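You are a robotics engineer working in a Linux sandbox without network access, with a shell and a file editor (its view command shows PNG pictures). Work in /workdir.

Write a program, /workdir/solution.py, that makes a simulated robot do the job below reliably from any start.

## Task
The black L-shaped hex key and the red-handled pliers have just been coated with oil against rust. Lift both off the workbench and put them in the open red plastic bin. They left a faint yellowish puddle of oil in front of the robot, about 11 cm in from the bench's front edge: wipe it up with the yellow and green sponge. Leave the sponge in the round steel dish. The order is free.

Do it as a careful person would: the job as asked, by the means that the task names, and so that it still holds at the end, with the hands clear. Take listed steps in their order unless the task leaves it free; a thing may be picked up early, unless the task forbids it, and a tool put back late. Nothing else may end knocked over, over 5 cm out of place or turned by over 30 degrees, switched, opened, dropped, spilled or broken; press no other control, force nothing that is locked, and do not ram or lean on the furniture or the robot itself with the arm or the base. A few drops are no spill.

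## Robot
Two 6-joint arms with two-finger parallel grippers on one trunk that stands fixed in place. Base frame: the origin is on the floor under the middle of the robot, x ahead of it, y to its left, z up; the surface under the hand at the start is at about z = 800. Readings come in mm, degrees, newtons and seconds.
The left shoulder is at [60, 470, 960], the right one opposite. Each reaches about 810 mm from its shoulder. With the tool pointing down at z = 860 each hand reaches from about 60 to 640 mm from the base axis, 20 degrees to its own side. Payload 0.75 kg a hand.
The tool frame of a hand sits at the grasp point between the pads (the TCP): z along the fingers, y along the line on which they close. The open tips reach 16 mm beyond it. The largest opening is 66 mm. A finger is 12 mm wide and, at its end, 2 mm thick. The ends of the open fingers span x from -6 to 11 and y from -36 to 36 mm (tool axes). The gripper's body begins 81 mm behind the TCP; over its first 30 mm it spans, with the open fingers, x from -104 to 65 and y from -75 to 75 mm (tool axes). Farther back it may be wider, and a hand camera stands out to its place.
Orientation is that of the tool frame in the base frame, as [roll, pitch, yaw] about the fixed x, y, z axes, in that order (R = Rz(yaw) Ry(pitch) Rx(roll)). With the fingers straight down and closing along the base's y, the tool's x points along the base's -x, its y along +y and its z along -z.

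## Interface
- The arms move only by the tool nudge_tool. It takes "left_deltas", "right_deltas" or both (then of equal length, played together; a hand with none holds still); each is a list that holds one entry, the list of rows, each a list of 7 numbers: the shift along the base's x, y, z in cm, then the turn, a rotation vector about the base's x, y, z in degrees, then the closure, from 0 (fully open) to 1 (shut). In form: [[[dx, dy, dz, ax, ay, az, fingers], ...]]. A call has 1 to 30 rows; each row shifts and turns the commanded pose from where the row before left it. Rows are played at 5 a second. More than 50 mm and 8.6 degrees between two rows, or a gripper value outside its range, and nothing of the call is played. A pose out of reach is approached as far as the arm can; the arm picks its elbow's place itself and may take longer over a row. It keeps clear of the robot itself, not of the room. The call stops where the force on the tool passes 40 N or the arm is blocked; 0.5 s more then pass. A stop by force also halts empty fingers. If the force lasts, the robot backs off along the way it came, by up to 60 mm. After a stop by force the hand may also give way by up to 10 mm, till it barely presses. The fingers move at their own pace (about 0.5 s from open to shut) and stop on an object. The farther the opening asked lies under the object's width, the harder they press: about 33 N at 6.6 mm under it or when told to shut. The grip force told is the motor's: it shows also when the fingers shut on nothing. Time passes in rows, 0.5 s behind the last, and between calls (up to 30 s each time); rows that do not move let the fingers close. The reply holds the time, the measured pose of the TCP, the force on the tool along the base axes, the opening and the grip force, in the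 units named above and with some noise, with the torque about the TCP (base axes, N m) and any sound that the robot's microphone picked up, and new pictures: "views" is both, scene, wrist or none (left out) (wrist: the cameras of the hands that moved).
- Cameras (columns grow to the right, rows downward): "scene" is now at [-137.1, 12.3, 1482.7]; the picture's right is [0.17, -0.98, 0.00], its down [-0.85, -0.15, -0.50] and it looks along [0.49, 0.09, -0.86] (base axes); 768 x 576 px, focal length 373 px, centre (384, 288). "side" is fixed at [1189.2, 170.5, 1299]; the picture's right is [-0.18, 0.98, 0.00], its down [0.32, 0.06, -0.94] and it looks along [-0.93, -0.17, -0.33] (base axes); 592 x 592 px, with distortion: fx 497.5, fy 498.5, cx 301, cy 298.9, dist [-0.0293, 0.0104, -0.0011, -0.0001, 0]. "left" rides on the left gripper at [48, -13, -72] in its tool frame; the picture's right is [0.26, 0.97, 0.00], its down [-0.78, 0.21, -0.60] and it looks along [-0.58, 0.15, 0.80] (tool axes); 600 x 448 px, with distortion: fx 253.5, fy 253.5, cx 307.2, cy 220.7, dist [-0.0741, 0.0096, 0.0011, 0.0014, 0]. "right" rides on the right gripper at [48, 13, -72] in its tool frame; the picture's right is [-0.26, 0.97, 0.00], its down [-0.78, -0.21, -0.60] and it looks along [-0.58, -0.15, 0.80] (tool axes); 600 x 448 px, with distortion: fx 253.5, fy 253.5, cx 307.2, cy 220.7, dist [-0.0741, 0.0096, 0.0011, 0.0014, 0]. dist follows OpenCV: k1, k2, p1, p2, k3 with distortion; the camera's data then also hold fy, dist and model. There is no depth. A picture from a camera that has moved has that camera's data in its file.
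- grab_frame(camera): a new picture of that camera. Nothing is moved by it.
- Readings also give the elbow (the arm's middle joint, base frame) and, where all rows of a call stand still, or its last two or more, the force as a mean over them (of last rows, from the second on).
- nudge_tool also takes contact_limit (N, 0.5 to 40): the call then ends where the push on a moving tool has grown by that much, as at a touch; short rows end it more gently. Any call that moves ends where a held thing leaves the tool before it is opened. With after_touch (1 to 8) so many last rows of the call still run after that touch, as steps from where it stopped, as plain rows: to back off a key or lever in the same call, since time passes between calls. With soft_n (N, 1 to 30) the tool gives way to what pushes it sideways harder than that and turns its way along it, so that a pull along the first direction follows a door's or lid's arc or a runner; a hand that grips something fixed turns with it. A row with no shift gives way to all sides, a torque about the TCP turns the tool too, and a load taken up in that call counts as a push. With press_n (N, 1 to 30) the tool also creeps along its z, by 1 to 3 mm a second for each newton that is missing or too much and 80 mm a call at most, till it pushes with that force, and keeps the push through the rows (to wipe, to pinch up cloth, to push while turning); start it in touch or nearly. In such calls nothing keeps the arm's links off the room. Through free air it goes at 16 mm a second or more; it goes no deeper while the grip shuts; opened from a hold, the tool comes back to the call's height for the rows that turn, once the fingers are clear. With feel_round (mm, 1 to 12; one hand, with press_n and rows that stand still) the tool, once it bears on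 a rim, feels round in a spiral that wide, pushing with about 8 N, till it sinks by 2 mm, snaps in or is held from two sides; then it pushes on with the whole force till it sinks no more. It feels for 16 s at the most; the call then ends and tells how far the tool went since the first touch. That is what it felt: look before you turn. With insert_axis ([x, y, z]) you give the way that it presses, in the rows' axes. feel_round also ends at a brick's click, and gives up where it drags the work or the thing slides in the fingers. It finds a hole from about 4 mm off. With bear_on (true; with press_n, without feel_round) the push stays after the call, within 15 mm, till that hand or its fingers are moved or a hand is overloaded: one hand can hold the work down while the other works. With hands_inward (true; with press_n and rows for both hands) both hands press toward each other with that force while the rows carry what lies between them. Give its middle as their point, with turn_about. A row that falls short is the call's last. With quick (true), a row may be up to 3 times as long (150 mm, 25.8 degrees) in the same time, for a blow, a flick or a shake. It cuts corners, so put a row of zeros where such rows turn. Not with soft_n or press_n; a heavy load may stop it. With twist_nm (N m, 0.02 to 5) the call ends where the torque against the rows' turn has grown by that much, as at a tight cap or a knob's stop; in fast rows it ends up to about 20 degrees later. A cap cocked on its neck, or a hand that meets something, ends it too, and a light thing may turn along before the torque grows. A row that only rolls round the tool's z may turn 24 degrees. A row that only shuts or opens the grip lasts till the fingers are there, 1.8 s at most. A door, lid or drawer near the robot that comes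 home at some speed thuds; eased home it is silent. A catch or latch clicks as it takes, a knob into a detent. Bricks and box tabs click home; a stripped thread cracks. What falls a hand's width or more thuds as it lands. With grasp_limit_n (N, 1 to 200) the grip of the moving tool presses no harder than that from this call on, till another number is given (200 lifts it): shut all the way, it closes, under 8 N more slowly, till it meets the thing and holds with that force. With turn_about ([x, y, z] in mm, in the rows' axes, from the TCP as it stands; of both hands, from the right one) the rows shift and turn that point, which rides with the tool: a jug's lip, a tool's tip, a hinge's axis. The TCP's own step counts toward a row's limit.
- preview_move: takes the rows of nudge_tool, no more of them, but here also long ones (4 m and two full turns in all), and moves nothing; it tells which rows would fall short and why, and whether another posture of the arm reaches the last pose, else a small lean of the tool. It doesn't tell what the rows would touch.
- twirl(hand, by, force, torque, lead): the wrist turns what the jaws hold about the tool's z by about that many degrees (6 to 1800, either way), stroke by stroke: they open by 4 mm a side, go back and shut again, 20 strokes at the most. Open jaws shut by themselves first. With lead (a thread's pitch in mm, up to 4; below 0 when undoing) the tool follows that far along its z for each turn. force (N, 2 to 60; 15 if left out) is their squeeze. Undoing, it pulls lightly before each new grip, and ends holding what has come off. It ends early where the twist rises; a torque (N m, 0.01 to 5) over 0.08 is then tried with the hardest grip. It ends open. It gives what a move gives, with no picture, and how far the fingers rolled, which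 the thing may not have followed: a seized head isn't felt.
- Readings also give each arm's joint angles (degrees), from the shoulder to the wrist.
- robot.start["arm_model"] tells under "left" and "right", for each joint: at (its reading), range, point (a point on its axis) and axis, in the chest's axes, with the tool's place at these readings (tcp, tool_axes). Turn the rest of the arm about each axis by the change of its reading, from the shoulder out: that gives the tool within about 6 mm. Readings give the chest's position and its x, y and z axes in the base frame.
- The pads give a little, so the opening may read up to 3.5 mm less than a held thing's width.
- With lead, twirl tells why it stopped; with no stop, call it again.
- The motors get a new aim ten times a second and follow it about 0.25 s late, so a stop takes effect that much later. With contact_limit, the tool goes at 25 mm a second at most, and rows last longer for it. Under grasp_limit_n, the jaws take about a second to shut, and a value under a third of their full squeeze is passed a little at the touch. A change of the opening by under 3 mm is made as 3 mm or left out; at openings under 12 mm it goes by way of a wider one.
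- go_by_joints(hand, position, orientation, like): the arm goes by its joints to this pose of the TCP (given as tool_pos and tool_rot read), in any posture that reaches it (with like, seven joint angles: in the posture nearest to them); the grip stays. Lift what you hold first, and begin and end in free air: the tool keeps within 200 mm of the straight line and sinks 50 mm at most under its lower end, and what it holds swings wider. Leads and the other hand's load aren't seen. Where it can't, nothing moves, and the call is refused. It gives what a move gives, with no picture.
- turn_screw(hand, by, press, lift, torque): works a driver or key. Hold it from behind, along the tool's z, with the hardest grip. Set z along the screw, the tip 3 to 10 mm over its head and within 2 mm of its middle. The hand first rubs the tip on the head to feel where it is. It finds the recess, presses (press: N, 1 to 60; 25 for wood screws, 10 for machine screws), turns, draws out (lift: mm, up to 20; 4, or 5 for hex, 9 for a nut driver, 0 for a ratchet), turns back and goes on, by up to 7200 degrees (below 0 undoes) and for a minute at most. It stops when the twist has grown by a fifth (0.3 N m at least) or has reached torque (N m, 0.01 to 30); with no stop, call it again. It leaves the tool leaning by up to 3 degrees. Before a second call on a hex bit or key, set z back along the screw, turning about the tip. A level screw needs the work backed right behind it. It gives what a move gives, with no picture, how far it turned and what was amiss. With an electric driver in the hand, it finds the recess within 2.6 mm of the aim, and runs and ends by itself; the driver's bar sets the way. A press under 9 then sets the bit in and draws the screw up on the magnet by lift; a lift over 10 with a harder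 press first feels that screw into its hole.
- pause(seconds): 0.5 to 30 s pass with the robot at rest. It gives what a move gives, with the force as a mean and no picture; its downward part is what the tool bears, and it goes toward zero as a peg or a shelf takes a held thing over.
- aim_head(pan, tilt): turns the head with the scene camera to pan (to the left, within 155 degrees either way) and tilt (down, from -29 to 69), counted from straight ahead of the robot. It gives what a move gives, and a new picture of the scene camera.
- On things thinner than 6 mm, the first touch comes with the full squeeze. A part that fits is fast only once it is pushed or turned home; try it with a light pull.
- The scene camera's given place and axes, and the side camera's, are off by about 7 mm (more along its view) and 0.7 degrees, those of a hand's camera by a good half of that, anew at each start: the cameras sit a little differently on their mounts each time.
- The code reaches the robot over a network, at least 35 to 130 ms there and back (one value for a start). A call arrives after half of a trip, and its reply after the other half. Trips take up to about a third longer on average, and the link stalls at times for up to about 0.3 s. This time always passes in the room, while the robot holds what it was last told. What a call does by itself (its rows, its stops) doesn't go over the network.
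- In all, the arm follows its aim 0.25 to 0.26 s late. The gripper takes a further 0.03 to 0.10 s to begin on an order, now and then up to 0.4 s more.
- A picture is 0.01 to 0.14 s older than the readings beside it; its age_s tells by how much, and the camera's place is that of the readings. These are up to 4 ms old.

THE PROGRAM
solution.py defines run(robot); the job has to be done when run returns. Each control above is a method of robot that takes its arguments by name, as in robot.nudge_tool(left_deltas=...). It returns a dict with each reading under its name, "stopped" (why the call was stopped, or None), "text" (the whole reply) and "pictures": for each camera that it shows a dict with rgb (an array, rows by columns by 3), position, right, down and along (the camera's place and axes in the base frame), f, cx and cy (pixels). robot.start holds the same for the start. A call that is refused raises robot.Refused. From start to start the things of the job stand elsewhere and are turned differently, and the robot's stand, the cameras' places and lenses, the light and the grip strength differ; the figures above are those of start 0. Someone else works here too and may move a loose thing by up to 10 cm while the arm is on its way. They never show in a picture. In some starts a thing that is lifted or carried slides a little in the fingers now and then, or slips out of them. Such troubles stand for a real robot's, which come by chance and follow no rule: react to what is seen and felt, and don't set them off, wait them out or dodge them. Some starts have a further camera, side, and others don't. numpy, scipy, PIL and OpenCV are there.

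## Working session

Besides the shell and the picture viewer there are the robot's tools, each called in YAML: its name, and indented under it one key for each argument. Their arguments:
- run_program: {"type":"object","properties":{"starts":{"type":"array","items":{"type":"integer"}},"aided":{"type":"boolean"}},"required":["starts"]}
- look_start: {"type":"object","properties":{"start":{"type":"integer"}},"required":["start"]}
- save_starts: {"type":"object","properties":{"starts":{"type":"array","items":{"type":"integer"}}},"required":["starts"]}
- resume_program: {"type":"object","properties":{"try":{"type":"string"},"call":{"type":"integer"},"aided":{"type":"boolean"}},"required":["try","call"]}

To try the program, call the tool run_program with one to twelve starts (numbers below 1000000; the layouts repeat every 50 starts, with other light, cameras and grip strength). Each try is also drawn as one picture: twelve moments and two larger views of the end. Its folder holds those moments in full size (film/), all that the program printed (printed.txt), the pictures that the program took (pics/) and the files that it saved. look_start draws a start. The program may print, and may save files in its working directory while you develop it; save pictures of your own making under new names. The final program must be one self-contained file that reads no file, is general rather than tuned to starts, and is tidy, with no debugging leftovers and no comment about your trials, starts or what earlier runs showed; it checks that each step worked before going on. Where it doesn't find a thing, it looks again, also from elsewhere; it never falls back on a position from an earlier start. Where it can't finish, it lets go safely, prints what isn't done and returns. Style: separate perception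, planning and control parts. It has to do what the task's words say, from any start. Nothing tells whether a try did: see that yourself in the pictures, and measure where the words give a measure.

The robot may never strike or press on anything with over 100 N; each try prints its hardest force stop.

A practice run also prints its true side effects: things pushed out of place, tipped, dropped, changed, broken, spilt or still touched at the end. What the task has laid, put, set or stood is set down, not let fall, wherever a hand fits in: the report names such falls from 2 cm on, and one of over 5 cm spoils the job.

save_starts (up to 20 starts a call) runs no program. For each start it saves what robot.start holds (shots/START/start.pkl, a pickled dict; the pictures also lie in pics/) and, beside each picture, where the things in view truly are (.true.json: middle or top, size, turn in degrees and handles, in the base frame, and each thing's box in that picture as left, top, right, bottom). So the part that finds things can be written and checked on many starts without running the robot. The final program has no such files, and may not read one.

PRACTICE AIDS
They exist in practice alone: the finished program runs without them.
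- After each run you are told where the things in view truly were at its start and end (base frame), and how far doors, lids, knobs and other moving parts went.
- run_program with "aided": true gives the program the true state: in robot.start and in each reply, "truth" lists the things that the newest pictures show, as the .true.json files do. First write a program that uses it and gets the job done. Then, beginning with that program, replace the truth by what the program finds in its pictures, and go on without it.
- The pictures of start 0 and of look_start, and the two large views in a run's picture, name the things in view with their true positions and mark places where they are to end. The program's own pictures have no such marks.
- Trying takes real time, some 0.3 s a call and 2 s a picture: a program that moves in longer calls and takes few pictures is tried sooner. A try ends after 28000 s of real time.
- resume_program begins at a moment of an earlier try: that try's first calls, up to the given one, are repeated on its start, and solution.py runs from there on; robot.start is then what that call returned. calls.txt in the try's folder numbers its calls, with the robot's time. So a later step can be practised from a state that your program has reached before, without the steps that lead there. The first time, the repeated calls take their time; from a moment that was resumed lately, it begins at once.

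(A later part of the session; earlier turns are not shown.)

```bash
cd /workdir && cat src/a_models.py
```

```text
"""Put the oiled hex key and pliers in the bin, wipe up the oil, leave the sponge in the dish.

Lengths are in mm and angles in radians. The working frame is the base frame as the head
camera sees it: every hand picture is registered to the wood grain in the head's picture,
which tells where the hand really is.

Parts: models (shapes), perception, planning, control, and the job itself.
"""
from collections import defaultdict
from contextlib import suppress
from dataclasses import dataclass, replace
from functools import cached_property, lru_cache
from itertools import product

import cv2
import numpy as np
from scipy.ndimage import map_coordinates
from scipy.optimize import least_squares, minimize
from scipy.spatial import ConvexHull
from scipy.spatial.transform import Rotation

DEG = np.pi / 180


# ======================================================================================
# Models: the bench, the things and the hand
# ======================================================================================

BENCH = 800.0
PLATFORM_EDGE, PLATFORM_HEIGHT = 175.0, 40.0            # what the arms are mounted on
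ZONE_MIDDLE, ZONE_HALF = (450.0, 0.0), (250.0, 560.0)   # where things are looked for


def spin(angle):
    c, s = np.cos(angle), np.sin(angle)
    return np.array([[c, -s], [s, c]])


def wrap(angle):
    return (angle + np.pi) % (2 * np.pi) - np.pi


def turned(rotvec):
    return Rotation.from_rotvec(rotvec).as_matrix()


def span(low, high, step):
    return np.linspace(low, high, int(np.ceil(abs(high - low) / step)) + 1)


def corners(xs, ys, zs):
    return np.array(list(product(xs, ys, zs)), float)


def at_height(xy, height):
    return np.concatenate([xy, np.full(xy.shape[:-1] + (1,), BENCH + height)], -1)


def ramp(value, zero, one):
    return np.clip((value - zero) / (one - zero), 0, 1)


def to_strokes(points, strokes):
    """Signed distance from 2-D points to round-ended strokes (start, end, radius)."""
    distances = []
    for start, end, radius in strokes:
        way = np.subtract(end, start)
        along = np.clip((points - start) @ way / (way @ way), 0, 1)
        distances.append(np.linalg.norm(points - start - along[..., None] * way, axis=-1) - radius)
    return np.min(distances, axis=0)


def to_rectangle(points, half, rounding=0.0):
    out = np.abs(points) - np.array(half) + rounding
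    return np.linalg.norm(np.maximum(out, 0), axis=-1) + np.minimum(out.max(-1), 0) - rounding


def both_sides(strokes):
    return strokes + [((a[0], -a[1]), (b[0], -b[1]), r) for a, b, r in strokes]


PLIERS_GRIPS = both_sides([((-98, 20.5), (-68, 21), 6.3), ((-68, 21), (-40, 19.5), 6.3),
                           ((-40, 19.5), (-7, 14.5), 6.8)])
PLIERS_STEEL = both_sides([((0, 13), (18, 7), 3.5), ((24, 4), (52, 4), 8), ((52, 3), (68, 0), 5)])
PLIERS_HINGE, PLIERS_SPREAD = 31.0, 25 * DEG
KEY_ARMS = [((0, 0), (106, 0), 4.2), ((0, 0), (0, 33), 4.2)]
DISH_RADIUS, DISH_FLOOR_RADIUS = 75.0, 61.0
BIN_HALF, BIN_WALL, BIN_HEIGHT, BIN_LIP, BIN_LIP_HALF = (117.5, 74.5), 4.0, 125.0, 68.0, 62.0
BIN_FLOOR, DISH_FLOOR = 4.0, 14.0
MAX_OPENING, FULL_FORCE = 66.0, 200.0


def spread_out(points, angle):
    """Points of the pliers with the two halves turned apart about the hinge by the angle."""
    if not angle:
        return points
    x, y = points[..., 0] - PLIERS_HINGE, points[..., 1]
    bearing = np.maximum(np.arctan2(np.abs(y), np.abs(x)) + angle / 2, 0)
    ways = np.stack([np.sign(x) * np.cos(bearing), np.sign(y) * np.sin(bearing)], -1)
    return ways * np.hypot(x, y)[..., None] + (PLIERS_HINGE, 0)


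def bin_faces():
    """The bin's floor and walls as quadrilaterals; its low end is at +x."""
    (a, b), top, lip, gap = np.array(BIN_HALF) - 1, BIN_HEIGHT, BIN_LIP, BIN_LIP_HALF
    c, d = a - 3, b - 2
    faces = [[(-c, -d, 0), (c, -d, 0), (c, d, 0), (-c, d, 0)],
             [(-c, -d, 0), (-c, d, 0), (-a, b, top), (-a, -b, top)],
             [(c, -d, 0), (c, d, 0), (a, b, lip), (a, -b, lip)]]
    for s in (-1, 1):
        faces += [[(-c, s * d, 0), (c, s * d, 0), (a, s * b, top), (-a, s * b, top)],
                  [(a, s * gap, lip), (a, s * b, lip), (a, s * b, top), (a, s * gap, top)]]
    return np.array(faces, float)


@dataclass(frozen=True)
class Hold:
    """A part by which a thing may be held, in the thing's frame."""
    point: tuple
    cost: float
    openings: tuple            # of the fingers on the way in, each with its cost
    widths: tuple              # between which the fingers should come to rest
    release: float             # opening that lets it go
    rolls: tuple = ()          # degrees by which one finger may stand higher than the other, each with its cost
    direction: float = 0.0
    force: float = FULL_FORCE
    give: float = 4.0          # by which the width may change while the thing sits well
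    height: float = 0.0        # of the fingertips over the thing's underside
    most_spread: float = np.inf


@dataclass(frozen=True)
class Mark:
    """The flat, coloured part by which a thing is recognised."""
    colour: str
    outline: object            # signed distance to it
    height: float
    rim: float = 6.0           # width of the band round it that must not have the colour
    hollow: float = np.inf     # deeper than this inside, it may be covered


@dataclass(frozen=True, eq=False)
class Kind:
    """A kind of thing in one posture, in its own frame. All postures of a kind count as equal."""
    name: str
    outline: object            # signed distance to its footprint
    height: float
    radius: float
    least_match: float
    mark: Mark = None
    blocks: tuple = ()         # coloured convex parts, for what is recognised by its silhouette
    holds: tuple = ()
    symmetry: float = 2 * np.pi
    handed: bool = False
    hinged: bool = False

    def __eq__(self, other):
        return isinstance(other, Kind) and self.name == other.name

    def __hash__(self):
        return hash(self.name)

    @cached_property
    def footprint(self):
        """Points along the edge of the footprint."""
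        axis = span(-self.radius, self.radius, 1.0)
        points = np.stack(np.meshgrid(axis, axis), -1).reshape(-1, 2)
        edge = points[np.abs(self.outline(points)) < 0.6]
        return edge[np.unique(np.round(edge / 7), axis=0, return_index=True)[1]]


def slab(half_length, across, upward, rounding):
    """A block with rounded upright edges, from its extents."""
    middles = corners((rounding - half_length, half_length - rounding), np.add(across, (rounding, -rounding)), upward)
    arc = rounding * np.array([(np.cos(a), np.sin(a), 0) for a in np.arange(12) * 30 * DEG])
    points = (middles[:, None] + arc).reshape(-1, 3)
    return points[ConvexHull(points).vertices]


def sponge_posture(half_width, height, green, yellow, hold, symmetry):
    """The sponge lying one way; green and yellow are the extents of its layers across and upward."""
    rounding = half_width / 4.5
    blocks = (("green", slab(45.7, *green, rounding)), ("yellow", slab(45.7, *yellow, rounding)))
    holds = tuple(replace(hold, point=(x, 0), cost=abs(x) / 12) for x in (0, -12, 12))
    return Kind("sponge", lambda p: to_rectangle(p, (45, half_width), 6), height, 55, 0.4,
                blocks=blocks, holds=holds, symmetry=symmetry)


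KEY_HOLD = Hold((0, 22), 6, ((38, 0), (24, 1.5)), (5, 13), 22, ((8, 1), (16, 4), (24, 10)), direction=np.pi / 2)
KEY_HOLDS = (KEY_HOLD, *(replace(KEY_HOLD, point=(x, 0), cost=cost, direction=0)
                         for x, cost in ((42, 0), (28, 0.6), (58, 0.6), (75, 2.5), (90, 5))))
PLIERS_HOLDS = (Hold((-27, 0), 0, ((66, 0),), (42, 56), 61, ((4, 4),), most_spread=5 * DEG),    # where they balance
                Hold((-14, 0), 4, ((66, 0),), (38, 53), 58, ((4, 4),), most_spread=9 * DEG),
                Hold((10, 0), 9, ((66, 0), (50, 2)), (20, 48), 54, ((4, 4),)))
FLAT_HOLD = Hold((0, 0), 0, ((66, 0),), (45, 60), 66, force=7, give=19, height=9)   # squeezed hard, it rolls over
EDGE_HOLD = Hold((0, 0), 0, ((54, 0),), (12, 34), 60, force=7, give=10, height=20)

KEY = Kind("hex key", lambda p: to_strokes(p, KEY_ARMS), 9, 112, 0.48,
           Mark("thin dark", lambda p: to_strokes(p, KEY_ARMS), 4.5), holds=KEY_HOLDS, handed=True)
PLIERS = Kind("pliers", lambda p: to_strokes(p, PLIERS_GRIPS + PLIERS_STEEL), 17, 112, 0.3,
              Mark("red", lambda p: to_strokes(p, PLIERS_GRIPS), 8), holds=PLIERS_HOLDS, hinged=True)
PLIERS_ON_RED = replace(PLIERS, mark=Mark("steel", lambda p: to_strokes(p, PLIERS_STEEL), 8))
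SPONGE = sponge_posture(30, 32, ((-31, 31), (24, 32)), ((-31, 31), (0, 24)), FLAT_HOLD, np.pi)
SPONGE_OVERTURNED = sponge_posture(30, 32, ((-31, 31), (0, 8)), ((-31, 31), (8, 32)), FLAT_HOLD, np.pi)
SPONGE_ON_EDGE = sponge_posture(16, 60, ((8, 16), (0, 60)), ((-16, 8), (0, 60)), EDGE_HOLD, 2 * np.pi)
SPONGE_POSTURES = (SPONGE, SPONGE_OVERTURNED, SPONGE_ON_EDGE)
DISH = Kind("dish", lambda p: np.linalg.norm(p, axis=-1) - DISH_RADIUS, 42, 76, 0.5,
            Mark("steel", lambda p: np.linalg.norm(p, axis=-1) - DISH_RADIUS + 1, 42, rim=10, hollow=20), symmetry=0)
BIN = Kind("bin", lambda p: to_rectangle(p, BIN_HALF), BIN_HEIGHT, 140, 0.5,
           blocks=tuple(("red", face) for face in bin_faces()), symmetry=np.pi)


@dataclass(frozen=True)
class Thing:
    """A thing where it was seen; side is -1 for the hex key lying on its other face."""
    kind: Kind
    x: float
    y: float
    yaw: float
    side: int = 1
    floor: float = 0.0       # height of what it lies on
    spread: float = 0.0      # how far the pliers are open
    match: float = 1.0       # how well its visible part fits, up to 1
    visible: float = 1.0     # share of it that was in view

    @property
    def xy(self):
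        return np.array([self.x, self.y])

    @property
    def top(self):
        return BENCH + self.floor + self.kind.height

    def world(self, local):
        return spread_out(np.asarray(local, float) * [1, self.side], self.spread) @ spin(self.yaw).T + self.xy

    def local(self, points):
        return spread_out((np.asarray(points)[..., :2] - self.xy) @ spin(self.yaw), -self.spread) * [1, self.side]

    def distance(self, points):
        return self.kind.outline(self.local(points))

    def solids(self):
        """The thing as convex point sets."""
        if self.kind.blocks:
            return [np.c_[self.world(part[:, :2]), BENCH + self.floor + part[:, 2]] for _, part in self.kind.blocks]
        edge = self.world(self.kind.footprint)
        return [np.vstack([at_height(edge, self.floor + height) for height in (0, self.kind.height)])]

    def heights(self, points):
        """How high the thing stands over the bench at these points; both ends of the bin count as high."""
        depth = -self.distance(points)
        if self.kind is BIN:
            return (depth > 0) * np.maximum(BIN_FLOOR, BIN_HEIGHT * ramp(depth, 2 * BIN_WALL, BIN_WALL))
        if self.kind is DISH:
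            return (depth > 0) * np.maximum(DISH_FLOOR, DISH.height * ramp(depth, DISH_RADIUS - DISH_FLOOR_RADIUS, 4))
        return (depth > 0) * self.kind.height

    def shift_from(self, other):
        """The farthest that any part of the thing lies from where it does in other."""
        turn = self.kind.symmetry
        angle = abs((self.yaw - other.yaw + turn / 2) % turn - turn / 2) if turn else 0.0
        angle += abs(self.spread - other.spread) / 2
        flipped = 60.0 * (self.side != other.side or self.kind is not other.kind)
        return np.linalg.norm(self.xy - other.xy) + angle * self.kind.radius + flipped


TIP = np.array([4.0, 0.0, 16.0])   # between the fingertips, in the tool frame
WRIST = 199.7                      # from the wrist joint to the TCP
TOOL_DOWN = np.diag([-1.0, 1.0, -1.0])
# Cross-sections of a finger: z, least x, greatest x, thickness.
FINGER = [(16, -1, 9, 2), (-10, -10, 16, 11), (-35, -19, 23, 23), (-52, -25, 30, 27), (-77, -19, 22, 27)]
# Outline of the left hand's open fingertips as its camera sees them; the right is its mirror image.
TIP_OUTLINE = np.array([[(11.5, -43.0, 0.6), (9.2, -33.3, 16), (-0.6, -33.2, 16), (-2.0, -33, -21.7)],
                        [(11.5, 44.5, -5.9), (8.4, 33.0, 16), (-0.9, 32.7, 16), (-5.1, 33, -2.5)]])


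def finger_parts(opening):
    parts = []
    for s in (-1, 1):
        rings = [corners((x0, x1), (s * opening / 2, s * (opening / 2 + t)), (z,)) for z, x0, x1, t in FINGER]
        parts += [np.vstack(pair) for pair in zip(rings, rings[1:])]
    return parts


def body_parts(sign):
    """Rail, plate, motor, the two camera housings and the wrist, as convex point sets."""
    return [corners((-18, 18), (-76, 76), (-100, -77)),
            np.vstack([corners((-32, 32), (-30, 30), (-101, -97)), corners((-18, 18), (-76, 76), (-101,))]),
            corners((-64, 20), (-16, 16), (-135, -114)),
            corners((20, 65), (-27 * sign, -2 * sign), (-96, -71)),
            np.vstack([corners((x,), (-23, 23), (z,))
                       for x, z in ((-107, -96), (-119, -122), (-75, -141), (-62, -116))]),
            corners((-34, 34), (-34, 34), (-235, -140))]


def skin(part, step=8.0):
    """Points all over the surface of a convex part."""
    points = []
    for a, b, c in part[ConvexHull(part).simplices]:
        n = int(max(np.linalg.norm(a - b), np.linalg.norm(b - c), np.linalg.norm(c - a)) / step * 2) + 1
        points += [a + (b - a) * i / n + (c - a) * j / n for i in range(n + 1) for j in range(n + 1 - i)]
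    points = np.vstack([part, points])
    keep = np.unique(np.round(points / step), axis=0, return_index=True)[1]
    return np.vstack([part, points[keep]])


@lru_cache(None)
def hand_points(sign, opening):
    """Points on the side of the hand that faces the bench, measured from between the tips."""
    points = [skin(part) for part in finger_parts(opening)]
    for part in body_parts(sign):
        surface = skin(part)
        points += [part, surface[surface[:, 2] > part[:, 2].max() - 26]]
    points = np.vstack(points) - TIP
    return points[np.unique(np.round(points / 5), axis=0, return_index=True)[1]]


def orientation(pose):
    """A pose is x, y, z of the point between the fingertips, the yaw, and the lean about x and y."""
    return turned([pose[4], pose[5], 0]) @ turned([0, 0, pose[3]]) @ TOOL_DOWN


def as_pose(tip, tool):
    lean = np.cross([0, 0, 1], -tool[:, 2]) / np.sinc(np.arccos(np.clip(-tool[2, 2], -1, 1)) / np.pi)
    upright = turned(-lean) @ tool @ TOOL_DOWN
    return np.r_[tip, np.arctan2(upright[1, 0], upright[0, 0]), lean[:2]]


def at_level(pose, z):
    return np.r_[pose[:2], z, pose[3:]]


REACH, EASY_REACH = 585.0, 565.0   # shoulder to wrist; in a straighter arm, friction reads as a collision
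WRIST_ROLL = 160 * DEG             # yaw either way from straight out


@dataclass(frozen=True)
class Arm:
    name: str
    sign: int

    @property
    def shoulder(self):
        return np.array([60.0, 470.0 * self.sign, 960.0])

    @property
    def other(self):
        return RIGHT if self is LEFT else LEFT

    @property
    def parking(self):
        return np.array([265.0, 380.0 * self.sign, BENCH + 280, -25 * DEG * self.sign, 0, 0])

    def wrist(self, tips, tool):
        """The wrist joint as seen from the shoulder."""
        return tips - tool @ (TIP + (0, 0, WRIST)) - self.shoulder

    def unwound(self, pose):
        """The pose with its yaw counted the way that the wrist can roll."""
        x, y, _ = self.wrist(pose[:3], orientation(pose))
        outward = np.arctan2(y, x)
        return np.r_[pose[:3], outward + wrap(pose[3] - outward), pose[4:]]

    def within_reach(self, pose):
        """The pose, leaning as far as it must to be reached."""
        pose, reach = np.array(pose), np.interp(pose[2] - BENCH, (40, 120), (REACH, EASY_REACH))
        for _ in range(8):
            wrist = self.wrist(pose[:3], orientation(pose))
            excess = np.clip(np.linalg.norm(wrist) - reach, 0, 25)
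            pose[4:] += excess / WRIST * np.array([wrist[1], -wrist[0]]) / np.linalg.norm(wrist[:2])
        return pose


LEFT, RIGHT = Arm("left", 1), Arm("right", -1)
```

```bash
cd /workdir && cat src/b_perception.py
```

```text
# ======================================================================================
# Perception
# ======================================================================================

class Grid:
    """A raster on the bench; rows run along x and columns along y."""

    def __init__(self, middle, half, step):
        half = np.broadcast_to(half, 2)
        self.step = step
        self.origin = np.array(middle[:2], float) - half
        self.shape = tuple(int(2 * h / step) + 1 for h in half)

    def xy(self, index):
        return self.origin + np.asarray(index) * self.step

    def index(self, xy):
        return (np.asarray(xy)[..., :2] - self.origin) / self.step

    @cached_property
    def points(self):
        return self.xy(np.moveaxis(np.indices(self.shape), 0, -1))


def disc(radius):
    size = 2 * int(round(radius)) + 1
    return cv2.getStructuringElement(cv2.MORPH_ELLIPSE, (size, size))


def blur(image, sigma):
    rows, columns = np.broadcast_to(sigma, 2)
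    return cv2.GaussianBlur(image.astype(np.float32), (0, 0), sigmaX=float(columns), sigmaY=float(rows))


def masked_blur(image, mask, sigma):
    return blur(image * mask, sigma) / (blur(mask, sigma) + 1e-4)


def climb(score, start, steps, tolerance=0.02):
    """The nearest maximum of score."""
    start, steps = np.array(start, float), np.array(steps, float)
    simplex = np.vstack([np.zeros(len(start)), np.eye(len(start))])
    found = minimize(lambda x: -score(start + x * steps), simplex[0], method="Nelder-Mead",
                     options={"initial_simplex": simplex, "xatol": tolerance, "fatol": 1e-3})
    return start + found.x * steps


class View:
    """A picture with its camera. Tones are log(R/G), log(B/G) and log(G), less the wood's."""

    def __init__(self, picture, wood_tone=None):
        self.rgb = np.ascontiguousarray(picture["rgb"])
        self.position = np.array(picture["position"], float)
        axes = np.array([picture["right"], picture["down"], picture["along"]]).T
        self.axes = Rotation.from_matrix(axes).as_matrix()
        self.focal = np.array([picture["f"], picture.get("fy", picture["f"])])
        self.centre = np.array([picture["cx"], picture["cy"]])
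        self.distortion = picture.get("dist")
        self.clear = np.ones(self.rgb.shape[:2], np.float32)
        red, green, blue = np.moveaxis(np.log(blur(self.rgb, 0.6) + 4), -1, 0)
        tones = np.dstack([red - green, blue - green, green])
        self.wood_tone = self._wood_tone(tones, wood_tone)
        self.tones = tones - self.wood_tone

    def _wood_tone(self, tones, earlier):
        grid = Grid(ZONE_MIDDLE, (170, 500), 4)
        samples = self.from_above(tones, grid, 0)[self.from_above(self.clear, grid, 0) > 0.99]
        tone = np.array([0.11, -0.38, 4.8], np.float32) if earlier is None else earlier
        windows = [(0.25, 0.22, 1.1), (0.1, 0.12, 0.6)] if earlier is None else [(0.08, 0.1, 0.6)]
        for window in windows:
            alike = samples[np.all(np.abs(samples - tone) < window, axis=1)]
            if len(alike) > 300:
                tone = np.median(alike, axis=0)
        return tone

    def project(self, points):
        seen = (points - self.position) @ self.axes
        x, y = np.moveaxis(np.clip(seen[..., :2] / np.maximum(seen[..., 2:], 1e-3), -2, 2), -1, 0)
        if self.distortion is not None:
            k1, k2, p1, p2, k3 = self.distortion
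            r2 = x * x + y * y
            gain = 1 + r2 * (k1 + r2 * (k2 + r2 * k3))
            x, y = (x * gain + 2 * p1 * x * y + p2 * (r2 + 2 * x * x),
                    y * gain + p1 * (r2 + 2 * y * y) + 2 * p2 * x * y)
        return np.stack([x, y], -1) * self.focal + self.centre

    def from_above(self, image, grid, height):
        """The image resampled on a level plane; zero outside the picture."""
        pixels = self.project(at_height(grid.points, height)).astype(np.float32)
        return cv2.remap(image, pixels[..., 0], pixels[..., 1], cv2.INTER_LINEAR)

    def sample(self, image, points):
        return map_coordinates(image, np.moveaxis(self.project(points), -1, 0)[::-1], order=1)

    def hide(self, parts, margin):
        """Marks what these convex parts cover as not in view."""
        covered = np.zeros(self.clear.shape, np.uint8)
        for part in parts:
            cv2.fillConvexPoly(covered, cv2.convexHull(self.project(part).round().astype(np.int32)), 1)
        self.clear[cv2.dilate(covered, disc(margin)) > 0] = 0

    @cached_property
    def colours(self):
        """For each colour, how surely each pixel has it."""
        u, v, light = np.moveaxis(self.tones, -1, 0)
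        red, green = ramp(u, 0.14, 0.34), ramp(u, -0.18, -0.34) * ramp(v, 0.35, 0.25)
        grey = ramp(v, 0.08, 0.2) * ramp(np.abs(u + 0.1), 0.25, 0.15)
        yellow = ramp(0.2 * np.clip(light, 0, 0.5) - v, 0.12, 0.24) * (1 - green) * (1 - red)
        wood = (np.abs(u) < 0.11) & (v < 0.13) & (v > -0.25) & (light > -0.85) & (light < 0.45)
        return {"red": red, "green": green, "yellow": yellow, "steel": grey, "wood": wood.astype(np.float32)}


# ---- where a hand's camera is --------------------------------------------------------

def wood_grain(view, grid, finest):
    """The bench's grain from above, at even contrast, and where it shows."""
    wood = cv2.morphologyEx(view.colours["wood"], cv2.MORPH_CLOSE, np.ones((2, 2), np.uint8))
    shows = view.from_above(cv2.erode(wood, np.ones((5, 5), np.uint8)) * view.clear, grid, 0) > 0.99
    light = view.from_above(view.tones[..., 2], grid, 0)
    grain = (masked_blur(light, shows, finest / grid.step) - masked_blur(light, shows, 9 / grid.step)) * shows
    contrast = np.sqrt(masked_blur(grain * grain, shows, 20 / grid.step)) + 0.01
    return np.clip(grain / contrast, -2, 2).astype(np.float32), shows.astype(np.float32)


def match_patches(grain, shows, reference, reference_shows, reach, size=26):
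    """For patches of grain: their places, their places in the reference, and the likeness."""
    padded, matches = np.pad(reference, reach), []
    for i, j in product(*(range(0, n - size, size // 2) for n in grain.shape)):
        patch, mask = grain[i:i + size, j:j + size], shows[i:i + size, j:j + size]
        if mask.mean() < 0.5 or reference_shows[i:i + size, j:j + size].mean() < 0.5:
            continue
        area = padded[i:i + size + 2 * reach, j:j + size + 2 * reach]
        energy = np.maximum(cv2.matchTemplate(area * area, mask, cv2.TM_CCORR), 0.2 * size * size)
        like = cv2.matchTemplate(area, patch, cv2.TM_CCORR) / np.sqrt((patch * patch).sum() * energy + 1e-6)
        u, v = np.unravel_index(like.argmax(), like.shape)
        if like[u, v] > 0.3 and 0 < u < 2 * reach and 0 < v < 2 * reach:
            fine = [(a - c) / (2 * (a - 2 * b + c) - 1e-9) for a, b, c in (like[u - 1:u + 2, v], like[u, v - 1:v + 2])]
            place = np.argwhere(mask).mean(0) + (i, j)
            matches.append([*place, *(place + (u - reach, v - reach) + fine), like[u, v]])
    matches = np.array(matches).reshape(-1, 5)
    return matches[:, :2], matches[:, 2:4], matches[:, 4]


def register(view, reference, doubt, doubt_angle):
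    """Corrects the view's camera so that its wood grain lies on the reference's. False if it can't."""
    position, axes = view.position, view.axes
    height = position[2] - BENCH
    grid = Grid(position + axes[:, 2] * height * 0.6, min(300, 1.3 * height + 40), 2.0)
    known = wood_grain(reference, grid, 1.5)
    change, agree = np.zeros(6), np.zeros(0, bool)
    for reach, scales in ((2 * doubt + 2 * doubt_angle * height, (12, 6, 3)), (12, (4, 2)), (6, (1.5,))):
        here, there, likeness = match_patches(*wood_grain(view, grid, 2.2), *known, int(reach / grid.step))
        if len(here) < 10:
            agree = np.zeros(0, bool)
            break
        rays = (at_height(grid.xy(here), 0) - view.position) @ view.axes @ axes.T

        def misses(x):
            start, ways = position + x[:3], rays @ turned(x[3:]).T
            return start[:2] + ways[:, :2] * ((BENCH - start[2]) / ways[:, 2:]) - grid.xy(there)

        def residuals(x, scale):
            miss = misses(x)
            square = (miss * miss).sum(1) + 1e-9
            weight = 2 * likeness * np.sqrt(np.log1p(square / scale ** 2) / square)
            return np.r_[(miss * weight[:, None]).ravel(), x[:3] / doubt, x[3:] / doubt_angle]

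        for scale in scales:
            change = least_squares(residuals, change, args=(scale,), method="lm", max_nfev=200,
                                   x_scale=[5, 5, 5, 0.03, 0.03, 0.03]).x
        view.position, view.axes = position + change[:3], turned(change[3:]) @ axes
        agree = (np.linalg.norm(misses(change), axis=1) < 2.5) & (likeness > 0.55)
    if agree.sum() >= 14 and agree.mean() > 0.55:
        return True
    view.position, view.axes = position, axes
    return False


def camera_offset(view, tcp, tool, sign):
    """How far a hand's camera sits from its nominal place (tool axes), by the open fingertips.

    Returns the offset and how crisply the fingertips showed."""
    outline = TIP_OUTLINE * [1, sign, 1]
    share = np.linspace(0.1, 0.9, 9)[:, None]
    bright = np.log(blur(view.rgb.max(2), 0.8) + 10)

    def contrast(image, offset):
        pixels = view.project((outline - offset) @ tool.T + tcp)
        starts, ways = pixels[:, :-1, None], np.diff(pixels, axis=1)[:, :, None]
        outward = ways[..., ::-1] * [1, -1] / np.linalg.norm(ways, axis=-1, keepdims=True)
        outward *= 1.5 * sign * np.array([1, -1])[:, None, None, None]
        outer, inner = (map_coordinates(image, np.moveaxis(starts + ways * share + s * outward, -1, 0)[::-1], order=1)
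                        for s in (1, -1))
        return np.clip(outer - inner, -1, 1.5).mean()

    soft = blur(bright, 2)
    offset = max(corners(span(-9, 9, 1.5), span(-7.5, 7.5, 1.5), span(-9, 9, 3)), key=lambda o: contrast(soft, o))
    for image in (soft, bright):
        offset = climb(lambda o: contrast(image, o), offset, (1, 1, 1))
    return offset, contrast(bright, offset)


# ---- where the things are ------------------------------------------------------------

@lru_cache(None)
def template(mark, radius):
    """Points in and round a mark, with weights that sum to 1/2 and to -1/2."""
    axis = span(-radius - mark.rim, radius + mark.rim, 1.5)
    points = np.stack(np.meshgrid(axis, axis), -1).reshape(-1, 2)
    depth = mark.outline(points)
    inside, around = (depth < 0) & (depth > -mark.hollow), (depth > 0) & (depth < mark.rim)
    weights = inside / inside.sum() / 2 - around / around.sum() / 2
    return points[inside | around], weights[inside | around]


def evidence(view, mark, grid, floor):
    """From above: 1 where the mark's colour shows and -1 where another does; and what is in view."""
    height = floor + mark.height
    clear = (view.from_above(view.clear, grid, height) > 0.99).astype(np.float32)
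    if mark.colour == "thin dark":
        red_light = view.from_above(view.tones[..., 0] + view.tones[..., 2], grid, height)
        darker = cv2.morphologyEx(red_light, cv2.MORPH_BLACKHAT, disc(10 / grid.step))
        grey = view.from_above(view.colours["steel"], grid, height)
        off_platform = grid.points[..., 0] > PLATFORM_EDGE + 35
        has = (ramp(darker + 0.4 * grey, 0.3, 0.8) * off_platform).astype(np.float32)
    else:
        has = view.from_above(view.colours[mark.colour], grid, height)
    return (2 * has - 1) * clear, clear


def refine_flat(view, thing):
    """The best fit of a flat mark close to where the thing is thought to lie.

    What the part in view leaves open stays as it was."""
    kind = thing.kind
    grid = Grid(thing.xy, kind.radius + 40, 1.0)
    points, weights = template(kind.mark, kind.radius)
    sharp, seen = evidence(view, kind.mark, grid, thing.floor)
    inside = weights > 0

    def placed(pose):
        return Thing(kind, *pose[:3], thing.side, thing.floor, np.clip(pose[3], 0, PLIERS_SPREAD) * kind.hinged)

    def fit(image, pose):
        cells = grid.index(placed(pose).world(points)).T
        has, shows = (map_coordinates(layer, cells, order=1) for layer in (image, seen))
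        shares = [has[part].sum() / max(shows[part].sum(), 0.15 * part.sum()) for part in (inside, ~inside)]
        return (shares[0] - shares[1]) / 2, shows[inside].mean()

    def score(image, pose):
        return fit(image, pose)[0] - (placed(pose).shift_from(thing) / 80) ** 2 - 1e-3 * abs(pose[3] - thing.spread)

    pose = (thing.x, thing.y, thing.yaw, thing.spread)
    for image, step in ((blur(sharp, 2.5), 3), (blur(sharp, 0.8), 1)):
        pose = climb(lambda p: score(image, p), pose, (step, step, step * DEG, 2 * step * DEG), 0.05)
    match, visible = fit(sharp, pose)
    return replace(placed(pose), match=match, visible=visible)


def find_flat(view, kind, middle, half, floor):
    """The best fit of a flat mark anywhere in an area."""
    grid = Grid(middle, np.add(half, 40), 3.0)
    image, _ = evidence(view, kind.mark, grid, floor)
    points, weights = template(kind.mark, kind.radius)
    size = 2 * int((kind.radius + kind.mark.rim + 10) / grid.step) + 1
    peaks = []
    for yaw, side, spread in product(np.arange(0, kind.symmetry, 5 * DEG) if kind.symmetry else [0.0],
                                     (1, -1) if kind.handed else (1,),
                                     np.linspace(0, PLIERS_SPREAD, 4 if kind.hinged else 1)):
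        shape, kernel = Thing(kind, 0, 0, yaw, side, floor, spread), np.zeros((size, size), np.float32)
        np.add.at(kernel, tuple(np.round(shape.world(points) / grid.step).astype(int).T + size // 2), weights)
        score = cv2.filter2D(image, -1, kernel, borderType=cv2.BORDER_CONSTANT)
        best = np.unravel_index(score.argmax(), score.shape)
        x, y = grid.xy(best)
        peaks.append((score[best], replace(shape, x=x, y=y)))
    rivals = []
    for _, thing in sorted(peaks, key=lambda peak: -peak[0]):
        if len(rivals) < 3 and all(thing.shift_from(other) > 40 for other in rivals):
            rivals.append(thing)
    return max((refine_flat(view, thing) for thing in rivals), key=lambda t: t.match * t.visible)


def refine_solid(view, thing, doubt=80.0, size=200):
    """The best fit of a thing's coloured silhouette within about doubt of where it is thought to lie."""
    colours = [colour for colour, _ in thing.kind.blocks]
    pixels = view.project(np.vstack(thing.solids()))
    zoom = size / (1.5 * np.ptp(pixels, axis=0).max() + 1)
    origin = (pixels.min(0) + pixels.max(0) - size / zoom) / 2
    to_window = np.array([[zoom, 0, -zoom * origin[0]], [0, zoom, -zoom * origin[1]]])
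    clear = cv2.warpAffine(view.clear, to_window, (size, size))
    has = {colour: masked_blur(cv2.warpAffine(view.colours[colour], to_window, (size, size)), clear, size / 120) * clear
           for colour in set(colours)}

    def placed(pose):
        return replace(thing, x=pose[0], y=pose[1], yaw=pose[2])

    def fit(pose):
        """Agreeing less disagreeing pixels, those in view, and all of the silhouette."""
        parts, drawn = placed(pose).solids(), np.zeros((size, size), np.uint8)
        outward = parts[-1].mean(0) - parts[0].mean(0)
        face = max(parts[0] @ outward)
        for i in range(len(parts))[::1 if view.position @ outward > face else -1]:
            outline = cv2.convexHull(np.round((view.project(parts[i]) - origin) * zoom * 16).astype(np.int32))
            cv2.fillConvexPoly(drawn, outline, 1 + colours.index(colours[i]), shift=4)
        agreeing, in_view = sum(has[c][drawn == 1 + colours.index(c)].sum() for c in has), clear[drawn > 0].sum()
        return 2 * agreeing - in_view, in_view, np.count_nonzero(drawn)

    pose = (thing.x, thing.y, thing.yaw)
    area = fit(pose)[2] + 1
    for step in (doubt / 12, 2.0):
        pose = climb(lambda p: fit(p)[0] / area - (placed(p).shift_from(thing) / doubt) ** 2 / 2,
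                     pose, (step, step, step / thing.kind.radius), 0.15)
    balance, in_view, area = fit(pose)
    return replace(placed(pose), match=balance / max(in_view, sum(has.values()).sum(), 1), visible=in_view / (area + 1))


def find_solid(view, kind, middle, half, floor):
    """The best fit of a silhouette, in any posture, to the largest patches of its colours."""
    grid = Grid(middle, half, 4.0)
    coloured = sum(view.colours[colour] for colour in dict(kind.blocks)) * view.clear
    patches = cv2.morphologyEx((view.from_above(coloured, grid, floor + kind.height / 2) > 0.5).astype(np.uint8),
                               cv2.MORPH_OPEN, disc(kind.radius / 30))
    _, _, stats, middles = cv2.connectedComponentsWithStats(patches)
    places = grid.xy(middles[1 + np.argsort(-stats[1:, cv2.CC_STAT_AREA])[:2], ::-1])
    fits = [refine_solid(view, Thing(posture, *place, yaw, floor=floor), 240, 80) for place, posture, yaw in
            product(places, SPONGE_POSTURES if kind == SPONGE else [kind], np.arange(0, 2 * np.pi, 45 * DEG))
            if yaw < posture.symmetry or kind is BIN]
    best = sorted(fits, key=lambda t: -t.match * t.visible)[:3]
    return max((refine_solid(view, thing) for thing in best), key=lambda t: t.match * t.visible, default=None)


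def refine(view, thing):
    return (refine_solid if thing.kind.blocks else refine_flat)(view, thing)


def find(view, kind, middle=ZONE_MIDDLE, half=ZONE_HALF, floor=0.0):
    """The thing in an area, or None if nothing there is enough like it."""
    thing = (find_solid if kind.blocks else find_flat)(view, kind, middle, half, floor)
    return thing if thing and thing.match * np.sqrt(thing.visible) > kind.least_match else None


def track(view, known, middle=ZONE_MIDDLE, half=ZONE_HALF):
    """A known thing as this view shows it; known if its place isn't in view, None if it is gone."""
    near, other = refine(view, known), find(view, known.kind, middle, half, known.floor)
    hidden = near.visible < 0.2
    if other and other.shift_from(near) > 5 and (hidden or other.match > near.match + 0.1):
        return other
    return known if hidden else near if near.match > 0.7 * known.kind.least_match else None


def follow_up(view, kind, known):
    """Where the thing is by the head camera: known as long as the view doesn't contradict it."""
    seen = track(view, known) if known else find(view, kind)
    return known if known and seen and seen.shift_from(known) < 12 else seen


def shows_in_bin(view, kind, box):
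    """Whether this view, from above, shows the tool lying in the bin."""
    seen = find(view, PLIERS_ON_RED if kind is PLIERS else kind, box.xy, 90, BIN_FLOOR + 2)
    return bool(seen) and box.distance(seen.world((45, 0))) < -8


def broad_patches(colour):
    """Where a colour shows, less the thin patches that reflections make."""
    return cv2.morphologyEx((blur(colour, 2) > 0.5).astype(np.uint8), cv2.MORPH_OPEN, disc(25))


def denting_finger(view, pose):
    """The side, along the tool's y, of a finger that has landed on the sponge and dents it; 0 for none."""
    face = max((broad_patches(view.colours[colour]) for colour in ("green", "yellow")), key=np.sum)
    outlines, _ = cv2.findContours(face, cv2.RETR_EXTERNAL, cv2.CHAIN_APPROX_NONE)
    depths = {0: 5.5}    # pixels
    for outline, side in product(sorted(outlines, key=cv2.contourArea)[-1:], (-1, 1)):
        tip = view.project(pose[:3] + orientation(pose) @ (0, side * MAX_OPENING / 2, -8))
        near = np.linalg.norm(outline[:, 0] - tip, axis=1) < 65
        if near.any() and not near.all():
            hull = cv2.convexHull(outline[~near])
            depths[side] = max(cv2.pointPolygonTest(hull, point, True) for point in outline[near, 0].astype(float))
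    return max(depths, key=depths.get)


def sponge_hangs(view, pose, floor):
    """Whether the sponge looks larger than it can while it lies on the floor under the hand."""
    patches = broad_patches(view.colours["green"] + view.colours["yellow"])
    return view.from_above(patches, Grid(pose, 110, 1.0), floor + SPONGE.height).sum() > 8500


# ---- the oil -------------------------------------------------------------------------

OIL = Grid((430, 0), (230, 400), 2.0)
OIL_MIDDLE = np.array([380.0, 0.0])   # in front of the robot
FAINTEST_OIL = 0.024


def widened(mask, by):
    return cv2.dilate(mask.astype(np.uint8), disc(by / OIL.step)) > 0


def oil_film(views, things):
    """How much yellower than the rest of its plank the bare bench is."""
    red, blue, light = np.moveaxis(np.mean([view.from_above(view.tones, OIL, 0) for view in views], axis=0), -1, 0)
    bare = np.min([view.from_above(view.colours["wood"] * view.clear, OIL, 0) for view in views], axis=0) > 0.99
    for thing in things:
        bare &= thing.distance(OIL.points) > thing.kind.height / 6
    bare = cv2.erode(bare.astype(np.uint8), disc(1)) > 0
    bare &= masked_blur(light, bare, 3) > masked_blur(light, bare, 40) - 0.3    # not in shadow
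    bare &= masked_blur(red, bare, 3) < masked_blur(red, bare, 40) + 0.025     # nor lit by something red
    blue, film = masked_blur(blue, bare, 1.2), np.zeros(OIL.shape)
    for _ in range(3):
        film = masked_blur(blue, bare & (film < 0.015), (2, 25)) - blue
    return cv2.morphologyEx(film * bare, cv2.MORPH_OPEN, disc(2))


def find_puddle(film, sources):
    """The strongest patch of film, by preference where the things lay that dripped, and how strong it is."""
    likely = 0.5 * ramp(np.linalg.norm(OIL.points - OIL_MIDDLE, axis=-1), 300, 150)
    for thing in sources:
        likely = np.maximum(likely, ramp(thing.distance(OIL.points), 120, 20))
    peak = np.unravel_index((blur(film, 8) * likely).argmax(), OIL.shape)
    distance = np.linalg.norm(OIL.points - OIL.xy(peak), axis=-1)
    strength = np.percentile(film[distance < 20], 75)
    oily = ((film > 0.4 * strength) & (distance < 70)) | (distance < 20)
    _, labels = cv2.connectedComponents(widened(oily, 6).astype(np.uint8))
    return labels == labels[peak], strength


def oil_left(film, puddle, strength):
    """Where film still shows in and round the puddle; specks don't count."""
    oily = (film > max(0.35 * strength, FAINTEST_OIL)) & widened(puddle, 15)
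    return cv2.morphologyEx(oily.astype(np.uint8), cv2.MORPH_OPEN, disc(2)) > 0


# ---- the bench and what else stands on it --------------------------------------------

GROUND = Grid((450, 0), (500, 900), 2.0)
OVERHANG = 44.0


def front_edge(view):
    """The x of the bench's front edge, where its top gives way to something darker."""
    grid = Grid((300, 0), (140, 300), 2.0)
    light = view.from_above(view.tones[..., 2], grid, 0)
    profile = np.ma.median(np.ma.array(light, mask=view.from_above(view.clear, grid, 0) < 0.99), axis=1).filled(0)
    dark = np.convolve(profile < np.median(profile[-40:]) - 0.25, np.ones(5), "valid") == 5
    return grid.xy((np.flatnonzero(dark).max(initial=0) + 4, 0))[0]


def map_clutter(view, edge):
    """The most that can stand on the bench, from all that isn't wood. What is tall may overhang."""
    coarse = Grid(GROUND.xy(np.array(GROUND.shape) // 2), (500, 900), 4.0)
    x, y = np.moveaxis(coarse.points, -1, 0)
    light = view.tones[..., 2]
    large = cv2.morphologyEx(view.clear * (1 - view.colours["wood"]) * (light < 0.3), cv2.MORPH_OPEN, disc(2))
    small = (cv2.morphologyEx(light, cv2.MORPH_BLACKHAT, disc(8)) > 0.4) * cv2.erode(view.clear, disc(7))
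    small = cv2.dilate(cv2.morphologyEx(small, cv2.MORPH_OPEN, np.ones((3, 3), np.uint8)), disc(3))
    other = cv2.morphologyEx(np.maximum(large, small), cv2.MORPH_CLOSE, disc(8))
    standing = (x > edge + 25) & ((np.abs(y) < ZONE_HALF[1]) | (x > ZONE_MIDDLE[0]))
    heights = np.zeros(coarse.shape, np.float32)
    for height in range(0, 300, 10):
        standing &= view.from_above(other, coarse, height) > 0.5
        heights += 10 * standing
    heights = np.maximum(heights, cv2.dilate(heights * (heights > 100), disc(OVERHANG / coarse.step)))
    heights = np.maximum(heights, PLATFORM_HEIGHT * (x < PLATFORM_EDGE)).astype(np.float32)
    return cv2.resize(heights, GROUND.shape[::-1], interpolation=cv2.INTER_NEAREST)
```

```bash
cd /workdir && grep -n "^TAKE\|^PUT\|^WIPE\|^SEARCH\|^!!\|RELEASE\|STOP\|in bin\|dent " runs/024_start5/log.txt | cut -c1-260
```

```text
7:TAKE left hex key at (42, 0) turn 180 lean -24 roll 0 open 38 cost 7.0 [484.5  47.3 802. ] [278.2 -23.8  -3.4]
77:PUT left hex key cost 5.1 [342.1 285.  817.1] [318.1  -6.7  -7.4]
144:  RELEASE hex key z 806.3 load low 793 high 829
162:  in bin hex key True hex key(368.1,260.5,139.2,-1 m0.89 v0.79)
163:TAKE right pliers at (-27, 0) turn 0 lean 0 roll 0 open 66 cost 18.5 [385.3 -75.1 800. ] [0.5 0.  0. ]
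224:PUT right pliers cost 18.5 [280.  -7. 800.] [90.  0.  0.]
273:  RELEASE pliers z 794.4 load low 794 high 812
275:TAKE left pliers at (-27, 0) turn 180 lean 8 roll 0 open 66 cost 13.9 [279.7  -6.5 800.7] [269.9   8.   -0. ]
364:PUT left pliers cost 12.4 [361.2 303.9 837.8] [18.1  3.1 -9.5]
427:  RELEASE pliers z 833.1 load low 801 high 873
441:  in bin pliers False pliers(313.3,329.8,276.3,1 s25 m0.40 v0.53)
442:SEARCH pliers
449:TAKE left pliers at (10, 0) turn 0 lean 16 roll 4 open 66 cost 23.6 [262.5 183.  803.7] [275.   16.3  -2.6]
504:!! Looking again: the left hand met something on its way down.
505:!! Looking again: the pliers can't be reached.
525:!! Looking again: the pliers can't be reached.
531:!! Looking again: the pliers can't be reached.
543:TAKE right sponge at (0, 0) turn 0 lean -8 roll 0 open 66 cost 0.7 [ 340.9 -282.5  809. ] [46.7  5.8 -5.5]
588:  dent 0 #264
595:  dent 1 #267
618:!! Looking again: a finger landed on the sponge.
619:TAKE right sponge at (0, 0) turn 0 lean -8 roll 0 open 66 cost 0.7 [ 340.2 -281.8  809. ] [46.   5.8 -5.6]
629:!! Looking again: something on the bench has moved.
630:TAKE right sponge at (0, 0) turn 0 lean -8 roll 0 open 54 cost 2.2 [ 328.8 -279.6  820. ] [44.5  5.6 -5.7]
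685:WIPE right cost 2.0 [ 359.3 -127.   820. ] [30.   4.  -6.9] [[[359.0, -127.0], [283.0, 6.0]], [[381.0, -114.0], [305.0, 19.0]], [[337.0, -140.0], [261.0, -7.0]]]
764:!! Looking again: the sponge slid in the fingers.
765:PUT right sponge cost 0.0 [ 360. -120.  820.] [45.   5.7 -5.7]
810:  RELEASE sponge from z 820.4
838:TAKE right sponge at (0, 0) turn 0 lean -8 roll 0 open 54 cost 2.2 [ 360.3 -120.2  820. ] [45.   5.7 -5.7]
848:!! Looking again: something on the bench has moved.
849:TAKE right sponge at (0, 0) turn 0 lean -8 roll 0 open 66 cost 0.7 [ 346.7 -112.2  809. ] [50.1  6.1 -5.1]
896:  dent 0 #400
905:  dent 0 #404
916:WIPE right cost 0.0 [393.  -94.6 809. ] [60.   6.9 -4. ] [[[393.0, -95.0], [263.0, -19.0]], [[370.0, -118.0], [254.0, -51.0]], [[409.0, -67.0], [278.0, 8.0]]]
1043:    #472 t711 right 5 rows [34.9 51.  -0. ] {'press_n': 2, 'insert_axis': [0, 0, -1]} -> w 35.3 g 8.7 F [7.7, 8.4, 2.7] STOP stopped in row 4 (right hand): the force on the tool passed its limit at 40 N (the readings are from after the 
1054:PUT right sponge cost 0.5 [ 481.4 -240.2  823. ] [30.   4.  -6.9]
1109:  RELEASE sponge from z 822.2
1150:!! Not done: the pliers in the bin.
```

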